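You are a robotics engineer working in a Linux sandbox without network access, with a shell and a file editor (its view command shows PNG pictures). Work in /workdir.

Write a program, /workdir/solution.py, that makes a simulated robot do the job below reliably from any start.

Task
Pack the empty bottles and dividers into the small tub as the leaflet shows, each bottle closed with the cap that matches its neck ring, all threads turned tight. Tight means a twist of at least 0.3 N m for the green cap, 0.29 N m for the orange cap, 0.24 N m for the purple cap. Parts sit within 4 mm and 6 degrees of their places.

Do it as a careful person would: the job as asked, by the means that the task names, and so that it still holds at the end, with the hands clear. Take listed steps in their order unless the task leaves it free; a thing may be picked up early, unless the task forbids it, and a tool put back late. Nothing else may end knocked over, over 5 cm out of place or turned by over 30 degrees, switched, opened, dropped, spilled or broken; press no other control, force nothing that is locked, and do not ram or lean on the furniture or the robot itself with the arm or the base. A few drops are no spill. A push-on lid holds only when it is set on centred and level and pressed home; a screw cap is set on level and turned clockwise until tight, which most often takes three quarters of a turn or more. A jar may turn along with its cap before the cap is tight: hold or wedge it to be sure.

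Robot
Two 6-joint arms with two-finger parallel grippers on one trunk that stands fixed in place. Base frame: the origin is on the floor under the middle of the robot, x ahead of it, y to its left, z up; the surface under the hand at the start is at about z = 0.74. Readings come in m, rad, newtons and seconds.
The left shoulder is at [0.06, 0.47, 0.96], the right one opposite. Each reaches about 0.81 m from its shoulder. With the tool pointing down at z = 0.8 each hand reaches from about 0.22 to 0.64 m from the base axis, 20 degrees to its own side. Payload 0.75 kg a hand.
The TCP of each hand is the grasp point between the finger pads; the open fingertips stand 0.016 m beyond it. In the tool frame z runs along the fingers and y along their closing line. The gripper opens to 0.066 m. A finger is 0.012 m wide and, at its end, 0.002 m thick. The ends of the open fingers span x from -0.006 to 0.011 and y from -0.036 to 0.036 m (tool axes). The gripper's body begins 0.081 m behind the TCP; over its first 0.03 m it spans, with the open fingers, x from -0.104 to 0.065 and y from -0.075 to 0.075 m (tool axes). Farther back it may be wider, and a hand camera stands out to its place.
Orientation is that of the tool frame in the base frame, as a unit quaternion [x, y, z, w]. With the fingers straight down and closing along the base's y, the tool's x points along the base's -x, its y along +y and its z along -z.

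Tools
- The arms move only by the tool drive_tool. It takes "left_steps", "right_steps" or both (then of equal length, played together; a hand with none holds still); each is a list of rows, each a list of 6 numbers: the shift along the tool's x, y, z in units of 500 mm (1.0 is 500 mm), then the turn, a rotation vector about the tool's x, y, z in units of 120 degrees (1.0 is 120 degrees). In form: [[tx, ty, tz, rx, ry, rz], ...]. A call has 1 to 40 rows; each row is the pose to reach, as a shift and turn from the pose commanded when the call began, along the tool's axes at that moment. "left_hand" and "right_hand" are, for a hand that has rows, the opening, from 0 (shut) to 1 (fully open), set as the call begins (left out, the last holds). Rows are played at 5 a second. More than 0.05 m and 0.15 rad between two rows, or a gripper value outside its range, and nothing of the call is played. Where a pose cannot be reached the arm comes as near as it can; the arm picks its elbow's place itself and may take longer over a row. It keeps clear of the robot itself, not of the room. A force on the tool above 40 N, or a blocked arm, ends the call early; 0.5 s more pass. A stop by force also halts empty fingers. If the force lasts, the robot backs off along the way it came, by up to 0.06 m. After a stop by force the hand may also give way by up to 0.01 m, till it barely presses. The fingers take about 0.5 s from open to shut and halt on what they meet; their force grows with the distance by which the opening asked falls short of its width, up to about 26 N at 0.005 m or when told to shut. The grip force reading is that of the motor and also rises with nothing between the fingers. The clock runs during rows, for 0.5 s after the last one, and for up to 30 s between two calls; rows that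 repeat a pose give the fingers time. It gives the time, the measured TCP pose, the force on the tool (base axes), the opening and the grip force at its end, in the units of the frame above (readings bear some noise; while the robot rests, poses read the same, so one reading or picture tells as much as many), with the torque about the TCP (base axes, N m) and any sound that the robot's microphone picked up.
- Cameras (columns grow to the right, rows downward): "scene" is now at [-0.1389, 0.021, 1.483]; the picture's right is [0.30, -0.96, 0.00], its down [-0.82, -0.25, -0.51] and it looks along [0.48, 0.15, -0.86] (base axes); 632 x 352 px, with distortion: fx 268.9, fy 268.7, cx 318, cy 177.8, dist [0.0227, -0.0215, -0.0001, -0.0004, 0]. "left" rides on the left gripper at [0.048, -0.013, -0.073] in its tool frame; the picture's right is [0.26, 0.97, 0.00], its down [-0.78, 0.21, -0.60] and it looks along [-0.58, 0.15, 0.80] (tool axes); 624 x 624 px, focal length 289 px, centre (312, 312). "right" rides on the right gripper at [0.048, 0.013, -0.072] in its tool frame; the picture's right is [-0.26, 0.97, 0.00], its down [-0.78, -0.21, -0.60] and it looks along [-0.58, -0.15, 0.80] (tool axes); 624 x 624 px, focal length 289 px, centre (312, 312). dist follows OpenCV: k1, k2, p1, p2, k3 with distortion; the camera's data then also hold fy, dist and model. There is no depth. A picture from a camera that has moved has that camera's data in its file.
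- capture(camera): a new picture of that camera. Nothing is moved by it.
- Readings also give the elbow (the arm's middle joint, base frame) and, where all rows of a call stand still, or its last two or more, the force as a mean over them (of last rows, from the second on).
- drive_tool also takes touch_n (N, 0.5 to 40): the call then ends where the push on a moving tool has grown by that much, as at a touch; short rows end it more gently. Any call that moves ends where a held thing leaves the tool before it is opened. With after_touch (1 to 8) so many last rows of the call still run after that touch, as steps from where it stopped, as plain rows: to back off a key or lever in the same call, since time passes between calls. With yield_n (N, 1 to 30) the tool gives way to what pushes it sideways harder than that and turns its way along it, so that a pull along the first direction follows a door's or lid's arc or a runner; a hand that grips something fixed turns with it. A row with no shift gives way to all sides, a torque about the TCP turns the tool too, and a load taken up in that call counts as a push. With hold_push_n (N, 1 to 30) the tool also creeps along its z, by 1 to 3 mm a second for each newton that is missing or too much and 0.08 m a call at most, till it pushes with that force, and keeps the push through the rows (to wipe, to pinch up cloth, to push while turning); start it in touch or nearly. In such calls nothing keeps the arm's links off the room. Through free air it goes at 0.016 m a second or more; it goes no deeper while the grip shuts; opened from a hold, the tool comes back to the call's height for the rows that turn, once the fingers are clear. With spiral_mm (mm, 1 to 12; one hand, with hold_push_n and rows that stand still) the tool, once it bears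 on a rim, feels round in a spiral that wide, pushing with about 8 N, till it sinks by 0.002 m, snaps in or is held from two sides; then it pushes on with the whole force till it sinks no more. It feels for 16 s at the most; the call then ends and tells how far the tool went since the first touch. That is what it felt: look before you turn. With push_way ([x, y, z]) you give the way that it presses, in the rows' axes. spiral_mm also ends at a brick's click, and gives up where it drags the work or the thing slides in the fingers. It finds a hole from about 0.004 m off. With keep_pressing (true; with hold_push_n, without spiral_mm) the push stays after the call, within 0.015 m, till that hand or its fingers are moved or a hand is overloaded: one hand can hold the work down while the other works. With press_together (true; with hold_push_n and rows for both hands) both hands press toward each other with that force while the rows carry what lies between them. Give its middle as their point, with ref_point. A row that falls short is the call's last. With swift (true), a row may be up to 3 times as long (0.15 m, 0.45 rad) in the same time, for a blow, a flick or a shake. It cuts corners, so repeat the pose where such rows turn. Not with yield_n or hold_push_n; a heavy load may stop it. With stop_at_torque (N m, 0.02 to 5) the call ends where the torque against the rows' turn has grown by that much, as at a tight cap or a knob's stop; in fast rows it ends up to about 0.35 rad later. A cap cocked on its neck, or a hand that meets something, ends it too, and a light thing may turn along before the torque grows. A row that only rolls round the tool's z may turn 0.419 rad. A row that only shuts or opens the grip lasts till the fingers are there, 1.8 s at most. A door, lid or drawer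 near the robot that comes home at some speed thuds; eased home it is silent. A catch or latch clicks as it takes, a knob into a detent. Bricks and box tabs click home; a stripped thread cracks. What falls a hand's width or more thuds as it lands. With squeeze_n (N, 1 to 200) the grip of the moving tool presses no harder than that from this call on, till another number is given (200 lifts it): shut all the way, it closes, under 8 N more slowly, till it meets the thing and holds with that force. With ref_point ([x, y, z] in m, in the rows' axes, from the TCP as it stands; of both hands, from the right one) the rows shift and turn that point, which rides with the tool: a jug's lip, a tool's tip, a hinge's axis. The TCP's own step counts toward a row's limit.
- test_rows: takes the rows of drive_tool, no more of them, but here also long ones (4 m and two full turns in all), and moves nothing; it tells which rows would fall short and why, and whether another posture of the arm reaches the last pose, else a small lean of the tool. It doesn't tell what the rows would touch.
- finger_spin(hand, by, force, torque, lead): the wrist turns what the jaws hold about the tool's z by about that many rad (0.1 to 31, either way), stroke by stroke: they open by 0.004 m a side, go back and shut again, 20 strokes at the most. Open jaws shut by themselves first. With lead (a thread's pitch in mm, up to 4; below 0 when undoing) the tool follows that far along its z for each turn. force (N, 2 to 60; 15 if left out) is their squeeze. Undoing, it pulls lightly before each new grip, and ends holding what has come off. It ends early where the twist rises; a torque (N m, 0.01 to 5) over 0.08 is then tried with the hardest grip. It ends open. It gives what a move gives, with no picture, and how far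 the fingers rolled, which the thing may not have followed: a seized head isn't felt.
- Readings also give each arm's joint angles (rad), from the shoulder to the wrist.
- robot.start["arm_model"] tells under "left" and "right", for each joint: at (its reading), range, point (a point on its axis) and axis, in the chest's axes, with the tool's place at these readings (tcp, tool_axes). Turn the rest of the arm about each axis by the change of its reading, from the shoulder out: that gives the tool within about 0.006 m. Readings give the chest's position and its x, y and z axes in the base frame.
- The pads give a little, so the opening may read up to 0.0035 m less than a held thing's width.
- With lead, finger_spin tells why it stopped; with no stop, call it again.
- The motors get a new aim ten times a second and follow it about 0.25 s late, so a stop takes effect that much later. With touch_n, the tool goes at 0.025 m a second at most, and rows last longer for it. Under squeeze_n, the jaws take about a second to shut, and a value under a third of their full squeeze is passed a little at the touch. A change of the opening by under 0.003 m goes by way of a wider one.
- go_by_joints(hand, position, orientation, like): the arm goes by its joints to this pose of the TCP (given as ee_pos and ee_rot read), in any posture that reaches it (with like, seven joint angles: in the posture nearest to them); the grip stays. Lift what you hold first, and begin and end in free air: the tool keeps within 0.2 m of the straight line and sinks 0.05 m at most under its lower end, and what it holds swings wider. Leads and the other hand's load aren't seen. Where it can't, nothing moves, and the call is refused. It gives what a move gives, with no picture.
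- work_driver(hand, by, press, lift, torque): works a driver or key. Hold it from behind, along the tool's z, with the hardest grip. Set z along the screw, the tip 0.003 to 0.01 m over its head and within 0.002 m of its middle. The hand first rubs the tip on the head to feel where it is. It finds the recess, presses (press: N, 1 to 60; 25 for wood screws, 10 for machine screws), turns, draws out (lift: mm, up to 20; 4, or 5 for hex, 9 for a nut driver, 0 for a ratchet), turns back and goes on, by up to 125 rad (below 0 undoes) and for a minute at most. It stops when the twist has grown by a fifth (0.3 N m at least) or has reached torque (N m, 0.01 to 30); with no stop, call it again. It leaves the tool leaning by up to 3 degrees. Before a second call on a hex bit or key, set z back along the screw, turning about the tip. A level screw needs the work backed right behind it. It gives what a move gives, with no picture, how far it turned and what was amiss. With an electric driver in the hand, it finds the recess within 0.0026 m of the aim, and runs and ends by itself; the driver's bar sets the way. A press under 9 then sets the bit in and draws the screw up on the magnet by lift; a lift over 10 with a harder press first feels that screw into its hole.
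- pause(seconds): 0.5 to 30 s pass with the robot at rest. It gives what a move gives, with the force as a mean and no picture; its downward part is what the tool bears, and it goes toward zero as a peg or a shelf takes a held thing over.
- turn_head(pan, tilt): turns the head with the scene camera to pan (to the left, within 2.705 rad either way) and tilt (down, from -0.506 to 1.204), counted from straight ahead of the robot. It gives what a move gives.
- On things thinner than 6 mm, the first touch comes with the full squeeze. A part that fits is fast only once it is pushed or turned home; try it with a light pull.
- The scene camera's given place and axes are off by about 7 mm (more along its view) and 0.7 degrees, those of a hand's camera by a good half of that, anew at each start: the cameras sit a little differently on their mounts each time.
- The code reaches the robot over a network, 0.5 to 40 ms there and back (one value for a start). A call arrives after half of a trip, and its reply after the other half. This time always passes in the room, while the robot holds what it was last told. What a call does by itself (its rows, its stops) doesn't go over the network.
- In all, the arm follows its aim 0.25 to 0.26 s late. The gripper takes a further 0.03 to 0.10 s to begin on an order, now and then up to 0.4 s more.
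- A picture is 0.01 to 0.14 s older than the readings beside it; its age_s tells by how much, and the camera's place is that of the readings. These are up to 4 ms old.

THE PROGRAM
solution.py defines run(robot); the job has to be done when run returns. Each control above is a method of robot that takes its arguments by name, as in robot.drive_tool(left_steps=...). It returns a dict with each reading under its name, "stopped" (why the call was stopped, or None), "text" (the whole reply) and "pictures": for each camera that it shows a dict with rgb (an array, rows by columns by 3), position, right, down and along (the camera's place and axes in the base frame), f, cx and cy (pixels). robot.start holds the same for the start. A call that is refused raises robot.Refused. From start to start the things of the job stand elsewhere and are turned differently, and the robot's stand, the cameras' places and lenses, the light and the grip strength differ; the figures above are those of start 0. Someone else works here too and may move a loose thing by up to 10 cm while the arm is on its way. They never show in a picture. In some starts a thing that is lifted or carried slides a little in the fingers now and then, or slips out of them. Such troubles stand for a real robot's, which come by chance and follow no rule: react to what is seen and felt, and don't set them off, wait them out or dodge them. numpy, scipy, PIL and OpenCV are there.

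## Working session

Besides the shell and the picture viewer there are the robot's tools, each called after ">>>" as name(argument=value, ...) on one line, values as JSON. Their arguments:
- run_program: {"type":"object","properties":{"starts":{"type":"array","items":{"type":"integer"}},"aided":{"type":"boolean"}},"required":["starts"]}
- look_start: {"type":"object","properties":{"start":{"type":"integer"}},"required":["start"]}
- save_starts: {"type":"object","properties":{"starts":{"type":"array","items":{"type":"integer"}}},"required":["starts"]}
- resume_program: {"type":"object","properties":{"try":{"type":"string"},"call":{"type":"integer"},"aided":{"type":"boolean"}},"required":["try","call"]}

Start 0 reads:
clock: 0.0
left_ee_pos: [0.4013, 0.3907, 1.0539]
left_ee_rot: [0.001, 1.0, 0.003, -0.003]
left_force: [0.0, 1.1, 0.0]
left_ft_torque: [-0.04, 0.01, 0.03]
left_gripper_width: 0.066
left_grip_force: 0.1
left_joint angles: [0.23, -0.023, 0.0, 1.62, -0.002, 1.553, 0.229]
left_elbow: [0.111, 0.458, 1.261]
right_ee_pos: [0.3533, -0.0165, 0.9775]
right_ee_rot: [-0.001, 1.0, -0.007, -0.005]
right_force: [0.6, 1.4, 0.9]
right_ft_torque: [0.02, -0.05, -0.01]
right_gripper_width: 0.066
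right_grip_force: 0.1
right_joint angles: [0.997, 0.737, 0.0, 0.719, 0.002, 1.705, 0.995]
right_elbow: [0.1929, -0.264, 1.142]
chest position: [0.0, 0.0001, 0.9601]
chest axes: [[1.0, 0.0004, 0.0], [-0.0004, 1.0, 0.0], [0.0, 0.0, 1.0]]
head pan, tilt: [0.298, 1.04]
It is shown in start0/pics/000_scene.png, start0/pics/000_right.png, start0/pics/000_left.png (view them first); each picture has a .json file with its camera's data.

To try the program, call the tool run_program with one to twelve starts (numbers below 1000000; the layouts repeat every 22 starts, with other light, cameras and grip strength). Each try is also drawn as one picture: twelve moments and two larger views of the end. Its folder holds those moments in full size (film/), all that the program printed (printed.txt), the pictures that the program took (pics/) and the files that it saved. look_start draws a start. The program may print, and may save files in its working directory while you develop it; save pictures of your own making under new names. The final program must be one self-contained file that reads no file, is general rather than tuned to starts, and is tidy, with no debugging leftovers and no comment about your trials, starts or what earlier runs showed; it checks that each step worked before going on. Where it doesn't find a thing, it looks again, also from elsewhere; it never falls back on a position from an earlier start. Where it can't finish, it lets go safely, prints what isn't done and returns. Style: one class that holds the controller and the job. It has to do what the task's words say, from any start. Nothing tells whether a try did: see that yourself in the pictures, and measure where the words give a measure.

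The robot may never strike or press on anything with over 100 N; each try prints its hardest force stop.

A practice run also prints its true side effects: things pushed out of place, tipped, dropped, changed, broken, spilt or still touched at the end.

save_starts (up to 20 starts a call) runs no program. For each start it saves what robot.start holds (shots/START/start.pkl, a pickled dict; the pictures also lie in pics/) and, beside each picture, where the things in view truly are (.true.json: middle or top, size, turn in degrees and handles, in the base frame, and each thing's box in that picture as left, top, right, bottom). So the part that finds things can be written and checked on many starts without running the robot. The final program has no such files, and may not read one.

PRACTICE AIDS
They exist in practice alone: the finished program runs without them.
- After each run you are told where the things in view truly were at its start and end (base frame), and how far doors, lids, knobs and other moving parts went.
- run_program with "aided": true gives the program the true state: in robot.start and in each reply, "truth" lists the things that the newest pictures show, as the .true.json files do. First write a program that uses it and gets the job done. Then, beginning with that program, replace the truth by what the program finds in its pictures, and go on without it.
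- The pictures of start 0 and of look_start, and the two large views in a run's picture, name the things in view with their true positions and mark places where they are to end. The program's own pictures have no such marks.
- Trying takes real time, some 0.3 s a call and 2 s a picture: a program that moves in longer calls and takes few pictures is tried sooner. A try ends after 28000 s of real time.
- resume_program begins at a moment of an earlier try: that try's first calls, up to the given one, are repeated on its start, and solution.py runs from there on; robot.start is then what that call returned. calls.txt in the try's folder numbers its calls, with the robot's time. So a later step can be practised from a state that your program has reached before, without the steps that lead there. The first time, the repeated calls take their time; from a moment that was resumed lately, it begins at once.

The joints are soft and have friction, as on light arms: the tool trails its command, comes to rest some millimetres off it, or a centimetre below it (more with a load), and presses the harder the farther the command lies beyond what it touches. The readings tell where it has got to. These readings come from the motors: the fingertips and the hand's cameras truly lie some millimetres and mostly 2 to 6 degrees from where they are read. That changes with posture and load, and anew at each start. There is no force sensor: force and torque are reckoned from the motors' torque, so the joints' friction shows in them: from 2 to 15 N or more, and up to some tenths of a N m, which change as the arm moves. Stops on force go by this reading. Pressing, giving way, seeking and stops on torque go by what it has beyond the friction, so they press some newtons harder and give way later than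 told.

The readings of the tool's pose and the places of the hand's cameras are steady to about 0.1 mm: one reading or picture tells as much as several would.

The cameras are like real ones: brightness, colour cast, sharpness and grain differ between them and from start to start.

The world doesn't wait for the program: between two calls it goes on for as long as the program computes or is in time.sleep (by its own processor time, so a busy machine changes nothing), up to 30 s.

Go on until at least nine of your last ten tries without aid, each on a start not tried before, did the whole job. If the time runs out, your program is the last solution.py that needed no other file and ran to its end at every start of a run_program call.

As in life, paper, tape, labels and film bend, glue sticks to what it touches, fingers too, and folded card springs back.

```bash
cd /workdir; ls -laR . | head -50; cat start0/pics/*.json; nproc; free -g; python3 -c "import cv2, scipy, numpy; print(cv2.__version__, scipy.__version__, numpy.__version__)"; pip list 2>/dev/null
```

```text
.:
total 16
drwxr-xr-x  4 agent agent 4096 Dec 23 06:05 .
drwxr-xr-x 22 root  root  4096 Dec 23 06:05 ..
drwxr-xr-x  2 agent agent 4096 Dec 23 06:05 pics
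drwxr-xr-x  3 agent agent 4096 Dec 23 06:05 start0

./pics:
total 8
drwxr-xr-x 2 agent agent 4096 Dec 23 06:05 .
drwxr-xr-x 4 agent agent 4096 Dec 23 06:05 ..

./start0:
total 12
drwxr-xr-x 3 agent agent 4096 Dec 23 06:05 .
drwxr-xr-x 4 agent agent 4096 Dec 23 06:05 ..
drwxr-xr-x 2 agent agent 4096 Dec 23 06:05 pics

./start0/pics:
total 1384
drwxr-xr-x 2 agent agent   4096 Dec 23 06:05 .
drwxr-xr-x 3 agent agent   4096 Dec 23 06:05 ..
-rw-r--r-- 1 agent agent    197 Jan  1  1970 000_left.json
-rw-r--r-- 1 agent agent 513308 Jan  1  1970 000_left.png
-rw-r--r-- 1 agent agent    200 Jan  1  1970 000_right.json
-rw-r--r-- 1 agent agent 521022 Jan  1  1970 000_right.png
-rw-r--r-- 1 agent agent    277 Jan  1  1970 000_scene.json
-rw-r--r-- 1 agent agent 355820 Jan  1  1970 000_scene.png
{"position": [0.3535, 0.3777, 1.1265], "right": [-0.2541, 0.9672, 0.0071], "down": [0.7807, 0.2007, 0.5918], "along": [0.5709, 0.1559, -0.806], "f": 289.2, "cx": 312.0, "cy": 312.0, "age_s": 0.031}{"position": [0.3052, -0.0028, 1.0505], "right": [0.2557, 0.9666, -0.0155], "down": [0.7815, -0.1973, 0.592], "along": [0.5693, -0.1636, -0.8058], "f": 289.2, "cx": 312.0, "cy": 312.0, "age_s": 0.053}{"position": [-0.1389, 0.021, 1.483], "right": [0.2952, -0.9554, 0.0], "down": [-0.8239, -0.2545, -0.5063], "along": [0.4838, 0.1495, -0.8623], "f": 268.9, "cx": 318.0, "cy": 177.8, "fy": 268.7, "dist": [0.0227, -0.0215, -0.0001, -0.0004, 0], "model": "radial", "age_s": 0.031}2
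               total        used        free      shared  buff/cache   available
Mem:               3           0           3           0           0           3
Swap:              0           0           0
4.12.0 1.16.1 2.3.5
```

View /workdir/start0/pics/000_scene.png

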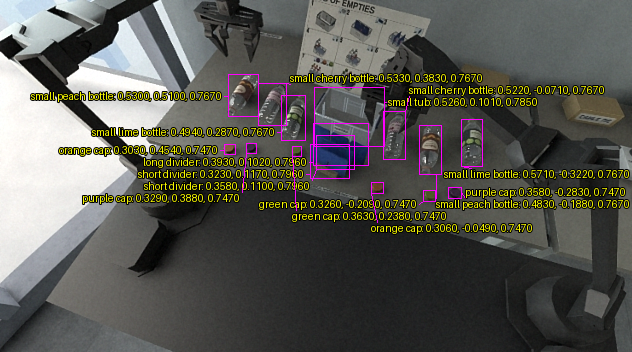

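View /workdir/start0/pics/000_right.png

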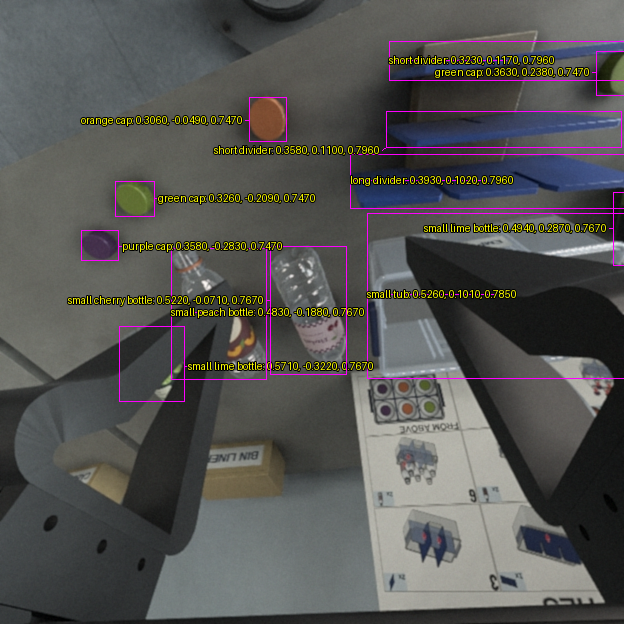

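View /workdir/start0/pics/000_left.png

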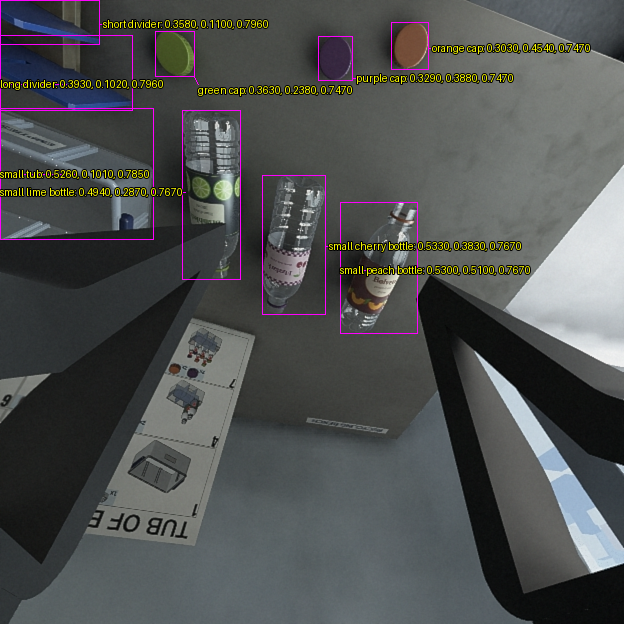

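>>> save_starts(starts=[0,1,2,3,4,5,6,7,8,9,10,11,12,13,14,15,16,17,18,19])

```text
shots/0: start.pkl, pics/000_scene.true.json, pics/000_right.true.json, pics/000_left.true.json
shots/1: start.pkl, pics/000_scene.true.json, pics/000_right.true.json, pics/000_left.true.json
shots/2: start.pkl, pics/000_scene.true.json, pics/000_right.true.json, pics/000_left.true.json
shots/3: start.pkl, pics/000_scene.true.json, pics/000_right.true.json, pics/000_left.true.json
shots/4: start.pkl, pics/000_scene.true.json, pics/000_right.true.json, pics/000_left.true.json
shots/5: start.pkl, pics/000_scene.true.json, pics/000_right.true.json, pics/000_left.true.json
shots/6: start.pkl, pics/000_scene.true.json, pics/000_right.true.json, pics/000_left.true.json
shots/7: start.pkl, pics/000_scene.true.json, pics/000_right.true.json, pics/000_left.true.json
shots/8: start.pkl, pics/000_scene.true.json, pics/000_right.true.json, pics/000_left.true.json
shots/9: start.pkl, pics/000_scene.true.json, pics/000_right.true.json, pics/000_left.true.json
shots/10: start.pkl, pics/000_scene.true.json, pics/000_right.true.json, pics/000_left.true.json
shots/11: start.pkl, pics/000_scene.true.json, pics/000_right.true.json, pics/000_left.true.json
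shots/12: start.pkl, pics/000_scene.true.json, pics/000_right.true.json, pics/000_left.true.json
shots/13: start.pkl, pics/000_scene.true.json, pics/000_right.true.json, pics/000_left.true.json
shots/14: start.pkl, pics/000_scene.true.json, pics/000_right.true.json, pics/000_left.true.json
shots/15: start.pkl, pics/000_scene.true.json, pics/000_right.true.json, pics/000_left.true.json
shots/16: start.pkl, pics/000_scene.true.json, pics/000_right.true.json, pics/000_left.true.json
shots/17: start.pkl, pics/000_scene.true.json, pics/000_right.true.json, pics/000_left.true.json
shots/18: start.pkl, pics/000_scene.true.json, pics/000_right.true.json, pics/000_left.true.json
shots/19: start.pkl, pics/000_scene.true.json, pics/000_right.true.json, pics/000_left.true.json
```

>>> look_start(start=1)

```text
clock: 0.0
left_ee_pos: [0.3877, 0.2454, 1.0472]
left_ee_rot: [0.001, 1.0, 0.003, -0.004]
left_force: [-0.8, -0.6, -0.2]
left_ft_torque: [-0.04, -0.04, -0.02]
left_gripper_width: 0.0659
left_grip_force: 0.0
left_joint angles: [0.6, 0.136, 0.0, 1.442, 0.0, 1.576, 0.599]
left_elbow: [0.142, 0.4139, 1.249]
right_ee_pos: [0.3498, -0.0531, 1.0153]
right_ee_rot: [0.0, 1.0, -0.006, -0.004]
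right_force: [0.7, 0.3, -0.4]
right_ft_torque: [0.02, 0.04, -0.02]
right_gripper_width: 0.0659
right_grip_force: 0.1
right_joint angles: [0.963, 0.574, 0.0, 0.88, 0.0, 1.703, 0.962]
right_elbow: [0.1811, -0.2951, 1.1801]
chest position: [-0.0001, -0.0001, 0.9601]
chest axes: [[1.0, 0.0, 0.0], [0.0, 1.0, 0.0], [0.0, 0.0, 1.0]]
head pan, tilt: [0.072, 0.838]
pictures: runs/002_start1/pics/000_scene.png, runs/002_start1/pics/000_right.png, runs/002_start1/pics/000_left.png
```

>>> save_starts(starts=[20,21,22,23])

```text
shots/20: start.pkl, pics/000_scene.true.json, pics/000_right.true.json, pics/000_left.true.json
shots/21: start.pkl, pics/000_scene.true.json, pics/000_right.true.json, pics/000_left.true.json
shots/22: start.pkl, pics/000_scene.true.json, pics/000_right.true.json, pics/000_left.true.json
shots/23: start.pkl, pics/000_scene.true.json, pics/000_right.true.json, pics/000_left.true.json
```

```bash
cd /workdir; ls -R shots/0; cat shots/0/pics/000_scene.true.json; python3 -c "
import pickle
s=pickle.load(open('shots/0/start.pkl','rb'))
for k,v in s.items():
    if k=='pictures':
        for c,p in v.items():
            print(c,{a:(b if a!='rgb' else b.shape) for a,b in p.items()})
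    else: print(k,':',v)
"
```

```text
shots/0:
pics
start.pkl

shots/0/pics:
000_left.json
000_left.png
000_left.true.json
000_right.json
000_right.png
000_right.true.json
000_scene.json
000_scene.png
000_scene.true.json
{"time_s": 0.0, "things": [{"name": "small tub", "centre": [0.526, 0.101, 0.785], "size": [0.221, 0.132, 0.09], "yaw": 82.0, "tilt": 0, "foot_top_z": [0.74, 0.83], "box": [314, 87, 384, 146]}, {"name": "long divider", "centre": [0.393, 0.102, 0.796], "size": [0.189, 0.004, 0.096], "yaw": -103.0, "tilt": 0, "foot_top_z": [0.748, 0.844], "box": [313, 123, 368, 165]}, {"name": "short divider", "centre": [0.323, 0.117, 0.796], "size": [0.124, 0.004, 0.096], "yaw": -103.0, "tilt": 0, "foot_top_z": [0.748, 0.844], "box": [310, 144, 349, 178]}, {"name": "short divider", "centre": [0.358, 0.11, 0.796], "size": [0.124, 0.004, 0.096], "yaw": -103.0, "tilt": 0, "foot_top_z": [0.748, 0.844], "box": [316, 135, 354, 169]}, {"name": "small lime bottle", "centre": [0.494, 0.287, 0.767], "size": [0.056, 0.056, 0.188], "yaw": 95.0, "tilt": 90, "foot_top_z": [0.733, 0.801], "box": [281, 95, 305, 140]}, {"name": "small lime bottle", "centre": [0.571, -0.322, 0.767], "size": [0.056, 0.056, 0.188], "yaw": 89.0, "tilt": 90, "foot_top_z": [0.733, 0.801], "box": [461, 119, 482, 166]}, {"name": "small peach bottle", "centre": [0.483, -0.188, 0.767], "size": [0.056, 0.056, 0.188], "yaw": -92.0, "tilt": 90, "foot_top_z": [0.733, 0.801], "box": [419, 125, 441, 174]}, {"name": "small peach bottle", "centre": [0.53, 0.51, 0.767], "size": [0.056, 0.056, 0.188], "yaw": -90.0, "tilt": 90, "foot_top_z": [0.733, 0.801], "box": [228, 74, 258, 116]}, {"name": "small cherry bottle", "centre": [0.533, 0.383, 0.767], "size": [0.056, 0.056, 0.188], "yaw": 90.0, "tilt": 90, "foot_top_z": [0.733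, 0.801], "box": [258, 83, 286, 125]}, {"name": "small cherry bottle", "centre": [0.522, -0.071, 0.767], "size": [0.056, 0.056, 0.188], "yaw": 90.0, "tilt": 90, "foot_top_z": [0.733, 0.801], "box": [383, 111, 405, 159]}, {"name": "green cap", "centre": [0.326, -0.209, 0.747], "size": [0.031, 0.031, 0.015], "yaw": -88.0, "tilt": 0, "foot_top_z": [0.74, 0.755], "box": [423, 190, 435, 201]}, {"name": "green cap", "centre": [0.363, 0.238, 0.747], "size": [0.031, 0.031, 0.015], "yaw": -87.0, "tilt": 0, "foot_top_z": [0.74, 0.755], "box": [292, 146, 301, 156]}, {"name": "orange cap", "centre": [0.303, 0.454, 0.747], "size": [0.031, 0.031, 0.015], "yaw": -90.0, "tilt": 0, "foot_top_z": [0.74, 0.755], "box": [224, 144, 235, 154]}, {"name": "orange cap", "centre": [0.306, -0.049, 0.747], "size": [0.031, 0.031, 0.015], "yaw": -93.0, "tilt": 0, "foot_top_z": [0.74, 0.755], "box": [371, 182, 383, 193]}, {"name": "purple cap", "centre": [0.358, -0.283, 0.747], "size": [0.031, 0.031, 0.015], "yaw": -91.0, "tilt": 0, "foot_top_z": [0.74, 0.755], "box": [448, 187, 461, 198]}, {"name": "purple cap", "centre": [0.329, 0.388, 0.747], "size": [0.031, 0.031, 0.015], "yaw": -91.0, "tilt": 0, "foot_top_z": [0.74, 0.755], "box": [246, 143, 256, 153]}]}stopped : None
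text : clock: 0.0
left_ee_pos: [0.4013, 0.3907, 1.0539]
left_ee_rot: [0.001, 1.0, 0.003, -0.003]
left_force: [0.0, 1.1, 0.0]
left_ft_torque: [-0.04, 0.01, 0.03]
left_gripper_width: 0.066
left_grip_force: 0.1
left_joint angles: [0.23, -0.023, 0.0, 1.62, -0.002, 1.553, 0.229]
left_elbow: [0.111, 0.458, 1.261]
right_ee_pos: [0.3533, -0.0165, 0.9775]
right_ee_rot: [-0.001, 1.0, -0.007, -0.005]
right_force: [0.6, 1.4, 0.9]
right_ft_torque: [0.02, -0.05, -0.01]
right_gripper_width: 0.066
right_grip_force: 0.1
right_joint angles: [0.997, 0.737, 0.0, 0.719, 0.002, 1.705, 0.995]
right_elbow: [0.1929, -0.264, 1.142]
chest position: [0.0, 0.0001, 0.9601]
chest axes: [[1.0, 0.0004, 0.0], [-0.0004, 1.0, 0.0], [0.0, 0.0, 1.0]]
head pan, tilt: [0.298, 1.04]
clock : 0.0
left_ee_pos : [0.4013, 0.3907, 1.0539]
left_ee_rot : [0.001, 1.0, 0.003, -0.003]
left_force : [0.0, 1.1, 0.0]
left_ft_torque : [-0.04, 0.01, 0.03]
left_gripper_width : 0.066
left_grip_force : 0.1
left_joint angles : [0.23, -0.023, 0.0, 1.62, -0.002, 1.553, 0.229]
left_elbow : [0.111, 0.458, 1.261]
right_ee_pos : [0.3533, -0.0165, 0.9775]
right_ee_rot : [-0.001, 1.0, -0.007, -0.005]
right_force : [0.6, 1.4, 0.9]
right_ft_torque : [0.02, -0.05, -0.01]
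right_gripper_width : 0.066
right_grip_force : 0.1
right_joint angles : [0.997, 0.737, 0.0, 0.719, 0.002, 1.705, 0.995]
right_elbow : [0.1929, -0.264, 1.142]
chest position : [0.0, 0.0001, 0.9601]
chest axes : [[1.0, 0.0004, 0.0], [-0.0004, 1.0, 0.0], [0.0, 0.0, 1.0]]
head pan, tilt : [0.298, 1.04]
scene {'position': array([-0.1389,  0.021 ,  1.483 ]), 'right': array([ 0.2952, -0.9554,  0.    ]), 'down': array([-0.8239, -0.2545, -0.5063]), 'along': array([ 0.4838,  0.1495, -0.8623]), 'f': 268.9, 'cx': 318.0, 'cy': 177.8, 'fy': 268.7, 'dist': array([ 0.0227, -0.0215, -0.0001, -0.0004,  0.    ]), 'model': 'radial', 'age_s': 0.031, 'rgb': (352, 632, 3)}
right {'position': array([ 0.3052, -0.0028,  1.0505]), 'right': array([ 0.2557,  0.9666, -0.0155]), 'down': array([ 0.7815, -0.1973,  0.592 ]), 'along': array([ 0.5693, -0.1636, -0.8058]), 'f': 289.2, 'cx': 312.0, 'cy': 312.0, 'age_s': 0.053, 'rgb': (624, 624, 3)}
left {'position': array([0.3535, 0.3777, 1.1265]), 'right': array([-0.2541,  0.9672,  0.0071]), 'down': array([0.7807, 0.2007, 0.5918]), 'along': array([ 0.5709,  0.1559, -0.806 ]), 'f': 289.2, 'cx': 312.0, 'cy': 312.0, 'age_s': 0.031, 'rgb': (624, 624, 3)}
arm_model : {'left': {'at': [0.23003, -0.02339, 0.0, 1.62036, -0.00227, 1.55404, 0.22794], 'range': [[-3.05433, 3.05433], [-1.81514, 1.22173], [0.0, 0.0], [0.03491, 3.10669], [-3.05433, 3.05433], [-1.8326, 2.19911], [-3.05433, 3.05433]], 'point': [[0.06, 0.47, -0.048], [0.06, 0.47, 0.0], [0.06, 0.47, 0.0], [0.1111, 0.458, 0.3013], [0.3058, 0.4125, 0.2961], [0.4031, 0.3897, 0.2935], [0.4022, 0.3901, 0.1887]], 'axis': [[0.0, 0.0, -1.0], [0.2279, 0.9737, 0.0], [0.0, 0.0, 0.0], [0.2279, 0.9737, 0.0], [-0.9733, 0.2279, 0.0261], [0.228, 0.9737, 0.0023], [0.0085, -0.0044, 1.0]], 'slides': [False, False, False, False, False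, False, False], 'tcp': [0.4015, 0.3905, 0.0937], 'tool_axes': [[-1.0, 0.0013, 0.0078], [0.0013, 1.0, 0.0044], [-0.0077, 0.0044, -1.0]]}, 'right': {'at': [0.99641, 0.73583, 0.0, 0.71855, 0.00105, 1.70501, 0.99449], 'range': [[-3.05433, 3.05433], [-1.81514, 1.22173], [0.0, 0.0], [0.03491, 3.10669], [-3.05433, 3.05433], [-1.8326, 2.19911], [-3.05433, 3.05433]], 'point': [[0.06, -0.47, -0.0481], [0.06, -0.47, 0.0], [0.06, -0.47, 0.0], [0.1934, -0.2639, 0.1824], [0.3013, -0.0971, 0.2057], [0.3553, -0.0137, 0.2173], [0.3542, -0.0152, 0.1126]], 'axis': [[0.0, 0.0, 1.0], [-0.8395, 0.5433, 0.0], [0.0, 0.0, 0.0], [-0.8395, 0.5433, 0.0], [0.5396, 0.8338, 0.1162], [-0.8396, 0.5432, 0.001], [-0.0104, -0.0143, -0.9998]], 'slides': [False, False, False, False, False, False, False], 'tcp': [0.3533, -0.0166, 0.0176], 'tool_axes': [[-1.0, -0.0012, 0.0096], [-0.0013, 0.9999, -0.0143], [-0.0096, -0.0143, -0.9999]]}}
```

View /workdir/runs/002_start1/pics/000_scene.png

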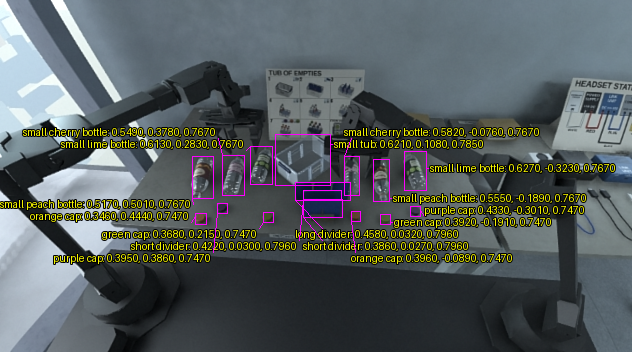

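```bash
cd /workdir; python3 -c "
import json,pickle
for s in range(24):
    th={}
    L=[]
    for c in ['scene','left','right']:
        for t in json.load(open(f'shots/{s}/pics/000_{c}.true.json'))['things']:
            k=(t['name'],tuple(t['centre']))
            th[k]=t
    st=pickle.load(open(f'shots/{s}/start.pkl','rb'))
    print('== start',s,len(th),st['left_ee_pos'],st['right_ee_pos'],st['chest position'],st['head pan, tilt'],st['pictures']['scene']['position'],st['arm_model']['left']['point'][1])
    for k,t in sorted(th.items(),key=lambda kv:(('cap' in kv[0][0])+2*('bottle' in kv[0][0]),-kv[0][1][1])):
        print('   ',t['name'][:16].ljust(16),t['centre'],t['size'] if s<3 or 'tub' in t['name'] else '',t['yaw'],t['tilt'])
" | head -230
```

```text
== start 0 16 [0.4013, 0.3907, 1.0539] [0.3533, -0.0165, 0.9775] [0.0, 0.0001, 0.9601] [0.298, 1.04] [-0.1389  0.021   1.483 ] [0.06, 0.47, 0.0]
    short divider    [0.323, 0.117, 0.796] [0.124, 0.004, 0.096] -103.0 0
    short divider    [0.358, 0.11, 0.796] [0.124, 0.004, 0.096] -103.0 0
    long divider     [0.393, 0.102, 0.796] [0.189, 0.004, 0.096] -103.0 0
    small tub        [0.526, 0.101, 0.785] [0.221, 0.132, 0.09] 82.0 0
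    orange cap       [0.303, 0.454, 0.747] [0.031, 0.031, 0.015] -90.0 0
    purple cap       [0.329, 0.388, 0.747] [0.031, 0.031, 0.015] -91.0 0
    green cap        [0.363, 0.238, 0.747] [0.031, 0.031, 0.015] -87.0 0
    orange cap       [0.306, -0.049, 0.747] [0.031, 0.031, 0.015] -93.0 0
    green cap        [0.326, -0.209, 0.747] [0.031, 0.031, 0.015] -88.0 0
    purple cap       [0.358, -0.283, 0.747] [0.031, 0.031, 0.015] -91.0 0
    small peach bott [0.53, 0.51, 0.767] [0.056, 0.056, 0.188] -90.0 90
    small cherry bot [0.533, 0.383, 0.767] [0.056, 0.056, 0.188] 90.0 90
    small lime bottl [0.494, 0.287, 0.767] [0.056, 0.056, 0.188] 95.0 90
    small cherry bot [0.522, -0.071, 0.767] [0.056, 0.056, 0.188] 90.0 90
    small peach bott [0.483, -0.188, 0.767] [0.056, 0.056, 0.188] -92.0 90
    small lime bottl [0.571, -0.322, 0.767] [0.056, 0.056, 0.188] 89.0 90
== start 1 16 [0.3877, 0.2454, 1.0472] [0.3498, -0.0531, 1.0153] [-0.0001, -0.0001, 0.9601] [0.072, 0.838] [-0.1229  0.006   1.4988] [0.06, 0.47, 0.0]
    small tub        [0.621, 0.108, 0.785] [0.221, 0.132, 0.09] 138.0 0
    long divider     [0.458, 0.032, 0.796] [0.189, 0.004, 0.096] -85.0 0
    short divider    [0.422, 0.03, 0.796] [0.124, 0.004, 0.096] -85.0 0
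    short divider    [0.386, 0.027, 0.796] [0.124, 0.004, 0.096] -85.0 0
    orange cap       [0.346, 0.444, 0.747] [0.031, 0.031, 0.015] -87.0 0
    purple cap       [0.395, 0.386, 0.747] [0.031, 0.031, 0.015] -92.0 0
    green cap        [0.368, 0.215, 0.747] [0.031, 0.031, 0.015] -81.0 0
    orange cap       [0.396, -0.089, 0.747] [0.031, 0.031, 0.015] -83.0 0
    green cap        [0.392, -0.191, 0.747] [0.031, 0.031, 0.015] -94.0 0
    purple cap       [0.433, -0.301, 0.747] [0.031, 0.031, 0.015] -86.0 0
    small peach bott [0.517, 0.501, 0.767] [0.056, 0.056, 0.188] -80.0 90
    small cherry bot [0.549, 0.378, 0.767] [0.056, 0.056, 0.188] 95.0 90
    small lime bottl [0.613, 0.283, 0.767] [0.056, 0.056, 0.188] 89.0 90
    small cherry bot [0.582, -0.076, 0.767] [0.056, 0.056, 0.188] 89.0 90
    small peach bott [0.555, -0.189, 0.767] [0.056, 0.056, 0.188] -89.0 90
    small lime bottl [0.627, -0.323, 0.767] [0.056, 0.056, 0.188] 95.0 90
== start 2 16 [0.2985, 0.1917, 1.0967] [0.3374, -0.1057, 0.9802] [-0.0, 0.0, 0.96] [0.206, 0.962] [-0.132   0.0156  1.4887] [0.06, 0.47, 0.0]
    short divider    [0.337, 0.126, 0.796] [0.124, 0.004, 0.096] -118.0 0
    short divider    [0.368, 0.109, 0.796] [0.124, 0.004, 0.096] -118.0 0
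    long divider     [0.4, 0.092, 0.796] [0.189, 0.004, 0.096] -118.0 0
    small tub        [0.587, 0.053, 0.785] [0.221, 0.132, 0.09] 104.0 0
    orange cap       [0.302, 0.41, 0.747] [0.031, 0.031, 0.015] -87.0 0
    purple cap       [0.387, 0.34, 0.747] [0.031, 0.031, 0.015] -93.0 0
    green cap        [0.323, 0.24, 0.747] [0.031, 0.031, 0.015] -86.0 0
    orange cap       [0.307, -0.077, 0.747] [0.031, 0.031, 0.015] -100.0 0
    green cap        [0.364, -0.258, 0.747] [0.031, 0.031, 0.015] -89.0 0
    purple cap       [0.4, -0.341, 0.747] [0.031, 0.031, 0.015] -91.0 0
    small peach bott [0.596, 0.452, 0.767] [0.056, 0.056, 0.188] -97.0 90
    small cherry bot [0.57, 0.327, 0.767] [0.056, 0.056, 0.188] 90.0 90
    small lime bottl [0.54, 0.235, 0.767] [0.056, 0.056, 0.188] 94.0 90
    small cherry bot [0.563, -0.126, 0.767] [0.056, 0.056, 0.188] 88.0 90
    small peach bott [0.513, -0.222, 0.767] [0.056, 0.056, 0.188] -89.0 90
    small lime bottl [0.537, -0.318, 0.767] [0.056, 0.056, 0.188] 90.0 90
== start 3 16 [0.3413, 0.0938, 1.0055] [0.3159, -0.1606, 1.097] [-0.0, 0.0001, 0.96] [-0.005, 0.761] [-1.1870e-01 -5.0000e-04  1.5054e+00] [0.06, 0.47, 0.0]
    long divider     [0.391, -0.031, 0.796]  -72.0 0
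    short divider    [0.356, -0.043, 0.796]  -72.0 0
    small tub        [0.587, -0.052, 0.785] [0.221, 0.132, 0.09] 30.0 0
    short divider    [0.322, -0.054, 0.796]  -72.0 0
    orange cap       [0.343, 0.303, 0.747]  -87.0 0
    purple cap       [0.33, 0.239, 0.747]  -92.0 0
    green cap        [0.317, 0.126, 0.747]  -86.0 0
    orange cap       [0.369, -0.216, 0.747]  -91.0 0
    green cap        [0.293, -0.338, 0.747]  -93.0 0
    purple cap       [0.334, -0.443, 0.747]  -89.0 0
    small peach bott [0.572, 0.352, 0.767]  -88.0 90
    small cherry bot [0.487, 0.23, 0.767]  92.0 90
    small lime bottl [0.501, 0.142, 0.767]  90.0 90
    small cherry bot [0.509, -0.226, 0.767]  89.0 90
    small peach bott [0.561, -0.328, 0.767]  -89.0 90
    small lime bottl [0.53, -0.432, 0.767]  90.0 90
== start 4 16 [0.3427, 0.0887, 1.0099] [0.3412, -0.2422, 1.0682] [-0.0002, 0.0, 0.96] [0.03, 1.005] [-0.1334  0.0021  1.4854] [0.06, 0.47, 0.0]
    small tub        [0.56, -0.077, 0.785] [0.221, 0.132, 0.09] -92.0 0
    short divider    [0.316, -0.13, 0.796]  -104.0 0
    short divider    [0.351, -0.139, 0.796]  -104.0 0
    long divider     [0.386, -0.147, 0.796]  -104.0 0
    orange cap       [0.338, 0.238, 0.747]  -94.0 0
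    purple cap       [0.372, 0.172, 0.747]  -86.0 0
    green cap        [0.353, 0.054, 0.747]  -93.0 0
    orange cap       [0.364, -0.283, 0.747]  -91.0 0
    green cap        [0.336, -0.379, 0.747]  -95.0 0
    purple cap       [0.336, -0.475, 0.747]  -91.0 0
    small peach bott [0.567, 0.285, 0.767]  -88.0 90
    small cherry bot [0.516, 0.191, 0.767]  90.0 90
    small lime bottl [0.562, 0.094, 0.767]  88.0 90
    small cherry bot [0.602, -0.269, 0.767]  95.0 90
    small peach bott [0.474, -0.415, 0.767]  -96.0 90
    small lime bottl [0.5, -0.525, 0.767]  83.0 90
== start 5 16 [0.451, 0.3097, 1.0015] [0.3406, -0.0957, 1.0009] [0.0, 0.0, 0.9601] [-0.131, 0.843] [-0.1238 -0.011   1.4984] [0.06, 0.47, 0.0]
    small tub        [0.587, 0.043, 0.785] [0.221, 0.132, 0.09] -93.0 0
    long divider     [0.448, 0.025, 0.796]  -61.0 0
    short divider    [0.416, 0.007, 0.796]  -61.0 0
    short divider    [0.385, -0.01, 0.796]  -61.0 0
    orange cap       [0.414, 0.396, 0.747]  -91.0 0
    purple cap       [0.352, 0.335, 0.747]  -90.0 0
    green cap        [0.416, 0.207, 0.747]  -92.0 0
    orange cap       [0.421, -0.136, 0.747]  -86.0 0
    green cap        [0.377, -0.251, 0.747]  -92.0 0
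    purple cap       [0.368, -0.344, 0.747]  -89.0 0
    small peach bott [0.581, 0.446, 0.767]  -83.0 90
    small cherry bot [0.525, 0.328, 0.767]  92.0 90
    small lime bottl [0.58, 0.232, 0.767]  91.0 90
    small cherry bot [0.549, -0.122, 0.767]  91.0 90
    small peach bott [0.585, -0.249, 0.767]  -93.0 90
    small lime bottl [0.567, -0.371, 0.767]  84.0 90
== start 6 16 [0.339, 0.1019, 0.9796] [0.3153, -0.162, 1.1077] [-0.0, -0.0001, 0.9601] [-0.08, 0.916] [-0.1276 -0.0064  1.4924] [0.06, 0.47, 0.0]
    short divider    [0.33, -0.057, 0.796]  -117.0 0
    short divider    [0.362, -0.074, 0.796]  -117.0 0
    small tub        [0.645, -0.084, 0.785] [0.221, 0.132, 0.09] 96.0 0
    long divider     [0.394, -0.09, 0.796]  -117.0 0
    orange cap       [0.322, 0.258, 0.747]  -89.0 0
    purple cap       [0.332, 0.205, 0.747]  -95.0 0
    green cap        [0.318, 0.055, 0.747]  -82.0 0
    orange cap       [0.306, -0.275, 0.747]  -92.0 0
    green cap        [0.317, -0.397, 0.747]  -90.0 0
    purple cap       [0.36, -0.485, 0.747]  -90.0 0
    small peach bott [0.522, 0.288, 0.767]  -89.0 90
    small cherry bot [0.524, 0.185, 0.767]  91.0 90
    small lime bottl [0.504, 0.092, 0.767]  93.0 90
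    small cherry bot [0.492, -0.266, 0.767]  86.0 90
    small peach bott [0.515, -0.381, 0.767]  -91.0 90
    small lime bottl [0.57, -0.486, 0.767]  94.0 90
== start 7 16 [0.3643, 0.2066, 1.0065] [0.3384, -0.1041, 1.0481] [0.0001, -0.0001, 0.96] [0.035, 0.89] [-0.1258  0.0027  1.4945] [0.06, 0.47, 0.0]
    small tub        [0.548, -0.003, 0.785] [0.221, 0.132, 0.09] 179.0 0
    long divider     [0.376, -0.011, 0.796]  -70.0 0
    short divider    [0.343, -0.023, 0.796]  -70.0 0
    short divider    [0.309, -0.036, 0.796]  -70.0 0
    orange cap       [0.324, 0.373, 0.747]  -83.0 0
    purple cap       [0.353, 0.31, 0.747]  -88.0 0
    green cap        [0.348, 0.125, 0.747]  -77.0 0
    orange cap       [0.294, -0.172, 0.747]  -97.0 0
    green cap        [0.349, -0.335, 0.747]  -93.0 0
    purple cap       [0.438, -0.429, 0.747]  -81.0 0
    small peach bott [0.562, 0.368, 0.767]  -94.0 90
    small cherry bot [0.496, 0.258, 0.767]  100.0 90
    small lime bottl [0.558, 0.145, 0.767]  90.0 90
    small cherry bot [0.569, -0.138, 0.767]  93.0 90
    small peach bott [0.586, -0.24, 0.767]  -85.0 90
    small lime bottl [0.648, -0.391, 0.767]  99.0 90
== start 8 16 [0.3483, 0.0607, 0.9789] [0.415, -0.2733, 1.0431] [-0.0001, 0.0001, 0.9602] [0.073, 0.909] [-0.1272  0.0059  1.4929] [0.06, 0.47, 0.0]
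    short divider    [0.316, -0.042, 0.796]  -97.0 0
    short divider    [0.351, -0.047, 0.796]  -97.0 0
    long divider     [0.387, -0.052, 0.796]  -97.0 0
    small tub        [0.56, -0.108, 0.785] [0.221, 0.132, 0.09] 13.0 0
    orange cap       [0.385, 0.255, 0.747]  -85.0 0
    purple cap       [0.33, 0.175, 0.747]  -86.0 0
    green cap        [0.416, 0.074, 0.747]  -87.0 0
    orange cap       [0.394, -0.231, 0.747]  -88.0 0
    green cap        [0.374, -0.415, 0.747]  -91.0 0
    purple cap       [0.391, -0.501, 0.747]  -92.0 0
    small peach bott [0.573, 0.344, 0.767]  -85.0 90
    small cherry bot [0.579, 0.163, 0.767]  89.0 90
    small lime bottl [0.568, 0.071, 0.767]  92.0 90
    small cherry bot [0.563, -0.265, 0.767]  95.0 90
    small peach bott [0.62, -0.369, 0.767]  -87.0 90
    small lime bottl [0.617, -0.489, 0.767]  89.0 90
== start 9 16 [0.3118, 0.1691, 1.0937] [0.3379, -0.1046, 1.0485] [0.0001, 0.0, 0.9599] [0.003, 0.744] [-1.1780e-01  3.0000e-04  1.5069e+00] [0.06, 0.47, 0.0]
    long divider     [0.373, 0.09, 0.796]  -88.0 0
    short divider    [0.337, 0.088, 0.796]  -88.0 0
    short divider    [0.301, 0.087, 0.796]  -88.0 0
    small tub        [0.574, 0.025, 0.785] [0.221, 0.132, 0.09] 9.0 0
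    orange cap       [0.368, 0.363, 0.747]  -86.0 0
    purple cap       [0.314, 0.316, 0.747]  -84.0 0
    green cap        [0.311, 0.206, 0.747]  -86.0 0
    orange cap       [0.295, -0.118, 0.747]  -95.0 0
    green cap        [0.304, -0.26, 0.747]  -92.0 0
    purple cap       [0.366, -0.343, 0.747]  -90.0 0
    small peach bott [0.541, 0.432, 0.767]  -92.0 90
    small cherry bot [0.534, 0.326, 0.767]  91.0 90
    small lime bottl [0.507, 0.222, 0.767]  91.0 90
    small cherry bot [0.557, -0.119, 0.767]  97.0 90
    small peach bott [0.592, -0.265, 0.767]  -88.0 90
    small lime bottl [0.521, -0.353, 0.767]  90.0 90
== start 10 16 [0.4071, 0.2187, 1.0078] [0.337, -0.1076, 0.9806] [-0.0002, -0.0001, 0.9599] [-0.07, 0.939] [-0.1291 -0.0054  1.4905] [0.06, 0.47, 0.0]
    small tub        [0.553, 0.05, 0.785] [0.221, 0.132, 0.09] -4.0 0
    short divider    [0.306, 0.048, 0.796]  -96.0 0
    short divider    [0.342, 0.044, 0.796]  -96.0 0
    long divider     [0.378, 0.041, 0.796]  -96.0 0
    orange cap       [0.39, 0.396, 0.747]  -87.0 0
    purple cap       [0.364, 0.343, 0.747]  -88.0 0
    green cap        [0.366, 0.204, 0.747]  -94.0 0
    orange cap       [0.447, -0.153, 0.747]  -82.0 0
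    green cap        [0.307, -0.28, 0.747]  -94.0 0
    purple cap       [0.352, -0.36, 0.747]  -93.0 0
    small peach bott [0.562, 0.439, 0.767]  -79.0 90
    small cherry bot [0.55, 0.3, 0.767]  88.0 90
    small lime bottl [0.521, 0.197, 0.767]  89.0 90
    small cherry bot [0.58, -0.106, 0.767]  93.0 90
    small peach bott [0.607, -0.234, 0.767]  -89.0 90
    small lime bottl [0.495, -0.379, 0.767]  82.0 90
== start 11 16 [0.3758, 0.1839, 1.0098] [0.3279, -0.1327, 1.0144] [-0.0001, 0.0001, 0.9601] [0.093, 0.833] [-0.1227  0.0078  1.4993] [0.06, 0.47, 0.0]
    long divider     [0.395, 0.026, 0.796]  -66.0 0
    short divider    [0.362, 0.011, 0.796]  -66.0 0
    small tub        [0.523, 0.006, 0.785] [0.221, 0.132, 0.09] -90.0 0
    short divider    [0.33, -0.004, 0.796]  -66.0 0
    orange cap       [0.303, 0.366, 0.747]  -85.0 0
    purple cap       [0.401, 0.304, 0.747]  -94.0 0
    green cap        [0.371, 0.192, 0.747]  -91.0 0
    orange cap       [0.435, -0.164, 0.747]  -97.0 0
    green cap        [0.331, -0.303, 0.747]  -91.0 0
    purple cap       [0.358, -0.392, 0.747]  -91.0 0
    small peach bott [0.7, 0.378, 0.767]  -94.0 90
    small cherry bot [0.536, 0.274, 0.767]  90.0 90
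    small lime bottl [0.524, 0.184, 0.767]  92.0 90
    small cherry bot [0.57, -0.164, 0.767]  87.0 90
    small peach bott [0.54, -0.257, 0.767]  -87.0 90
    small lime bottl [0.532, -0.383, 0.767]  85.0 90
== start 12 16 [0.3721, 0.2668, 1.0076] [0.2849, -0.0544, 1.0568] [-0.0001, 0.0, 0.96] [0.342, 0.841] [-0.1278  0.0282  1.4985] [0.06, 0.47, 0.0]
    small tub        [0.563, 0.12, 0.785] [0.221, 0.132, 0.09] -93.0 0
    long divider     [0.384, 0.046, 0.796]  -82.0 0
    short divider    [0.349, 0.041, 0.796]  -82.0 0
    short divider    [0.313, 0.036, 0.796]  -82.0 0
    orange cap       [0.297, 0.426, 0.747]  -84.0 0
    purple cap       [0.352, 0.397, 0.747]  -91.0 0
    green cap        [0.327, 0.266, 0.747]  -90.0 0
    orange cap       [0.333, -0.101, 0.747]  -83.0 0
    green cap        [0.358, -0.196, 0.747]  -93.0 0
    purple cap       [0.333, -0.285, 0.747]  -90.0 0
    small peach bott [0.459, 0.488, 0.767]  -80.0 90
    small cherry bot [0.492, 0.386, 0.767]  91.0 90
    small lime bottl [0.564, 0.285, 0.767]  90.0 90
    small cherry bot [0.54, -0.064, 0.767]  90.0 90
    small peach bott [0.548, -0.192, 0.767]  -86.0 90
    small lime bottl [0.505, -0.304, 0.767]  86.0 90
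== start 13 16 [0.3863, 0.1605, 0.9794] [0.3378, -0.1054, 1.0455] [0.0002, 0.0002, 0.9598] [-0.154, 0.995] [-0.1334 -0.0114  1.4863] [0.06, 0.47, 0.0]
    small tub        [0.499, 0.002, 0.785] [0.221, 0.132, 0.09] -103.0 0
    long divider     [0.345, -0.013, 0.796]  -82.0 0
    short divider    [0.31, -0.018, 0.796]  -82.0 0
    short divider    [0.274, -0.024, 0.796]  -82.0 0
    orange cap       [0.314, 0.367, 0.747]  -88.0 0
    purple cap       [0.26, 0.283, 0.747]  -91.0 0
    green cap        [0.258, 0.189, 0.747]  -85.0 0
    orange cap       [0.276, -0.138, 0.747]  -99.0 0Traceback (most recent call last):
  File "<string>", line 13, in <module>
    print('   ',t['name'][:16].ljust(16),t['centre'],t['size'] if s<3 or 'tub' in t['name'] else '',t['yaw'],t['tilt'])
    ~~~~~^^^^^^^^^^^^^^^^^^^^^^^^^^^^^^^^^^^^^^^^^^^^^^^^^^^^^^^^^^^^^^^^^^^^^^^^^^^^^^^^^^^^^^^^^^^^^^^^^^^^^^^^^^^^^^
BrokenPipeError: [Errno 32] Broken pipe
```

```bash
cd /workdir; mkdir -p v; python3 -c "
from PIL import Image
for n,rg in enumerate([range(0,12),range(12,24)]):
    W=Image.new('RGB',(632*3,352*4))
    for i,s in enumerate(rg):
        W.paste(Image.open(f'shots/{s}/pics/000_scene.png'),(632*(i%3),352*(i//3)))
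    W.save(f'v/scenes{n}.png')
"
```

```text
(no output)
```

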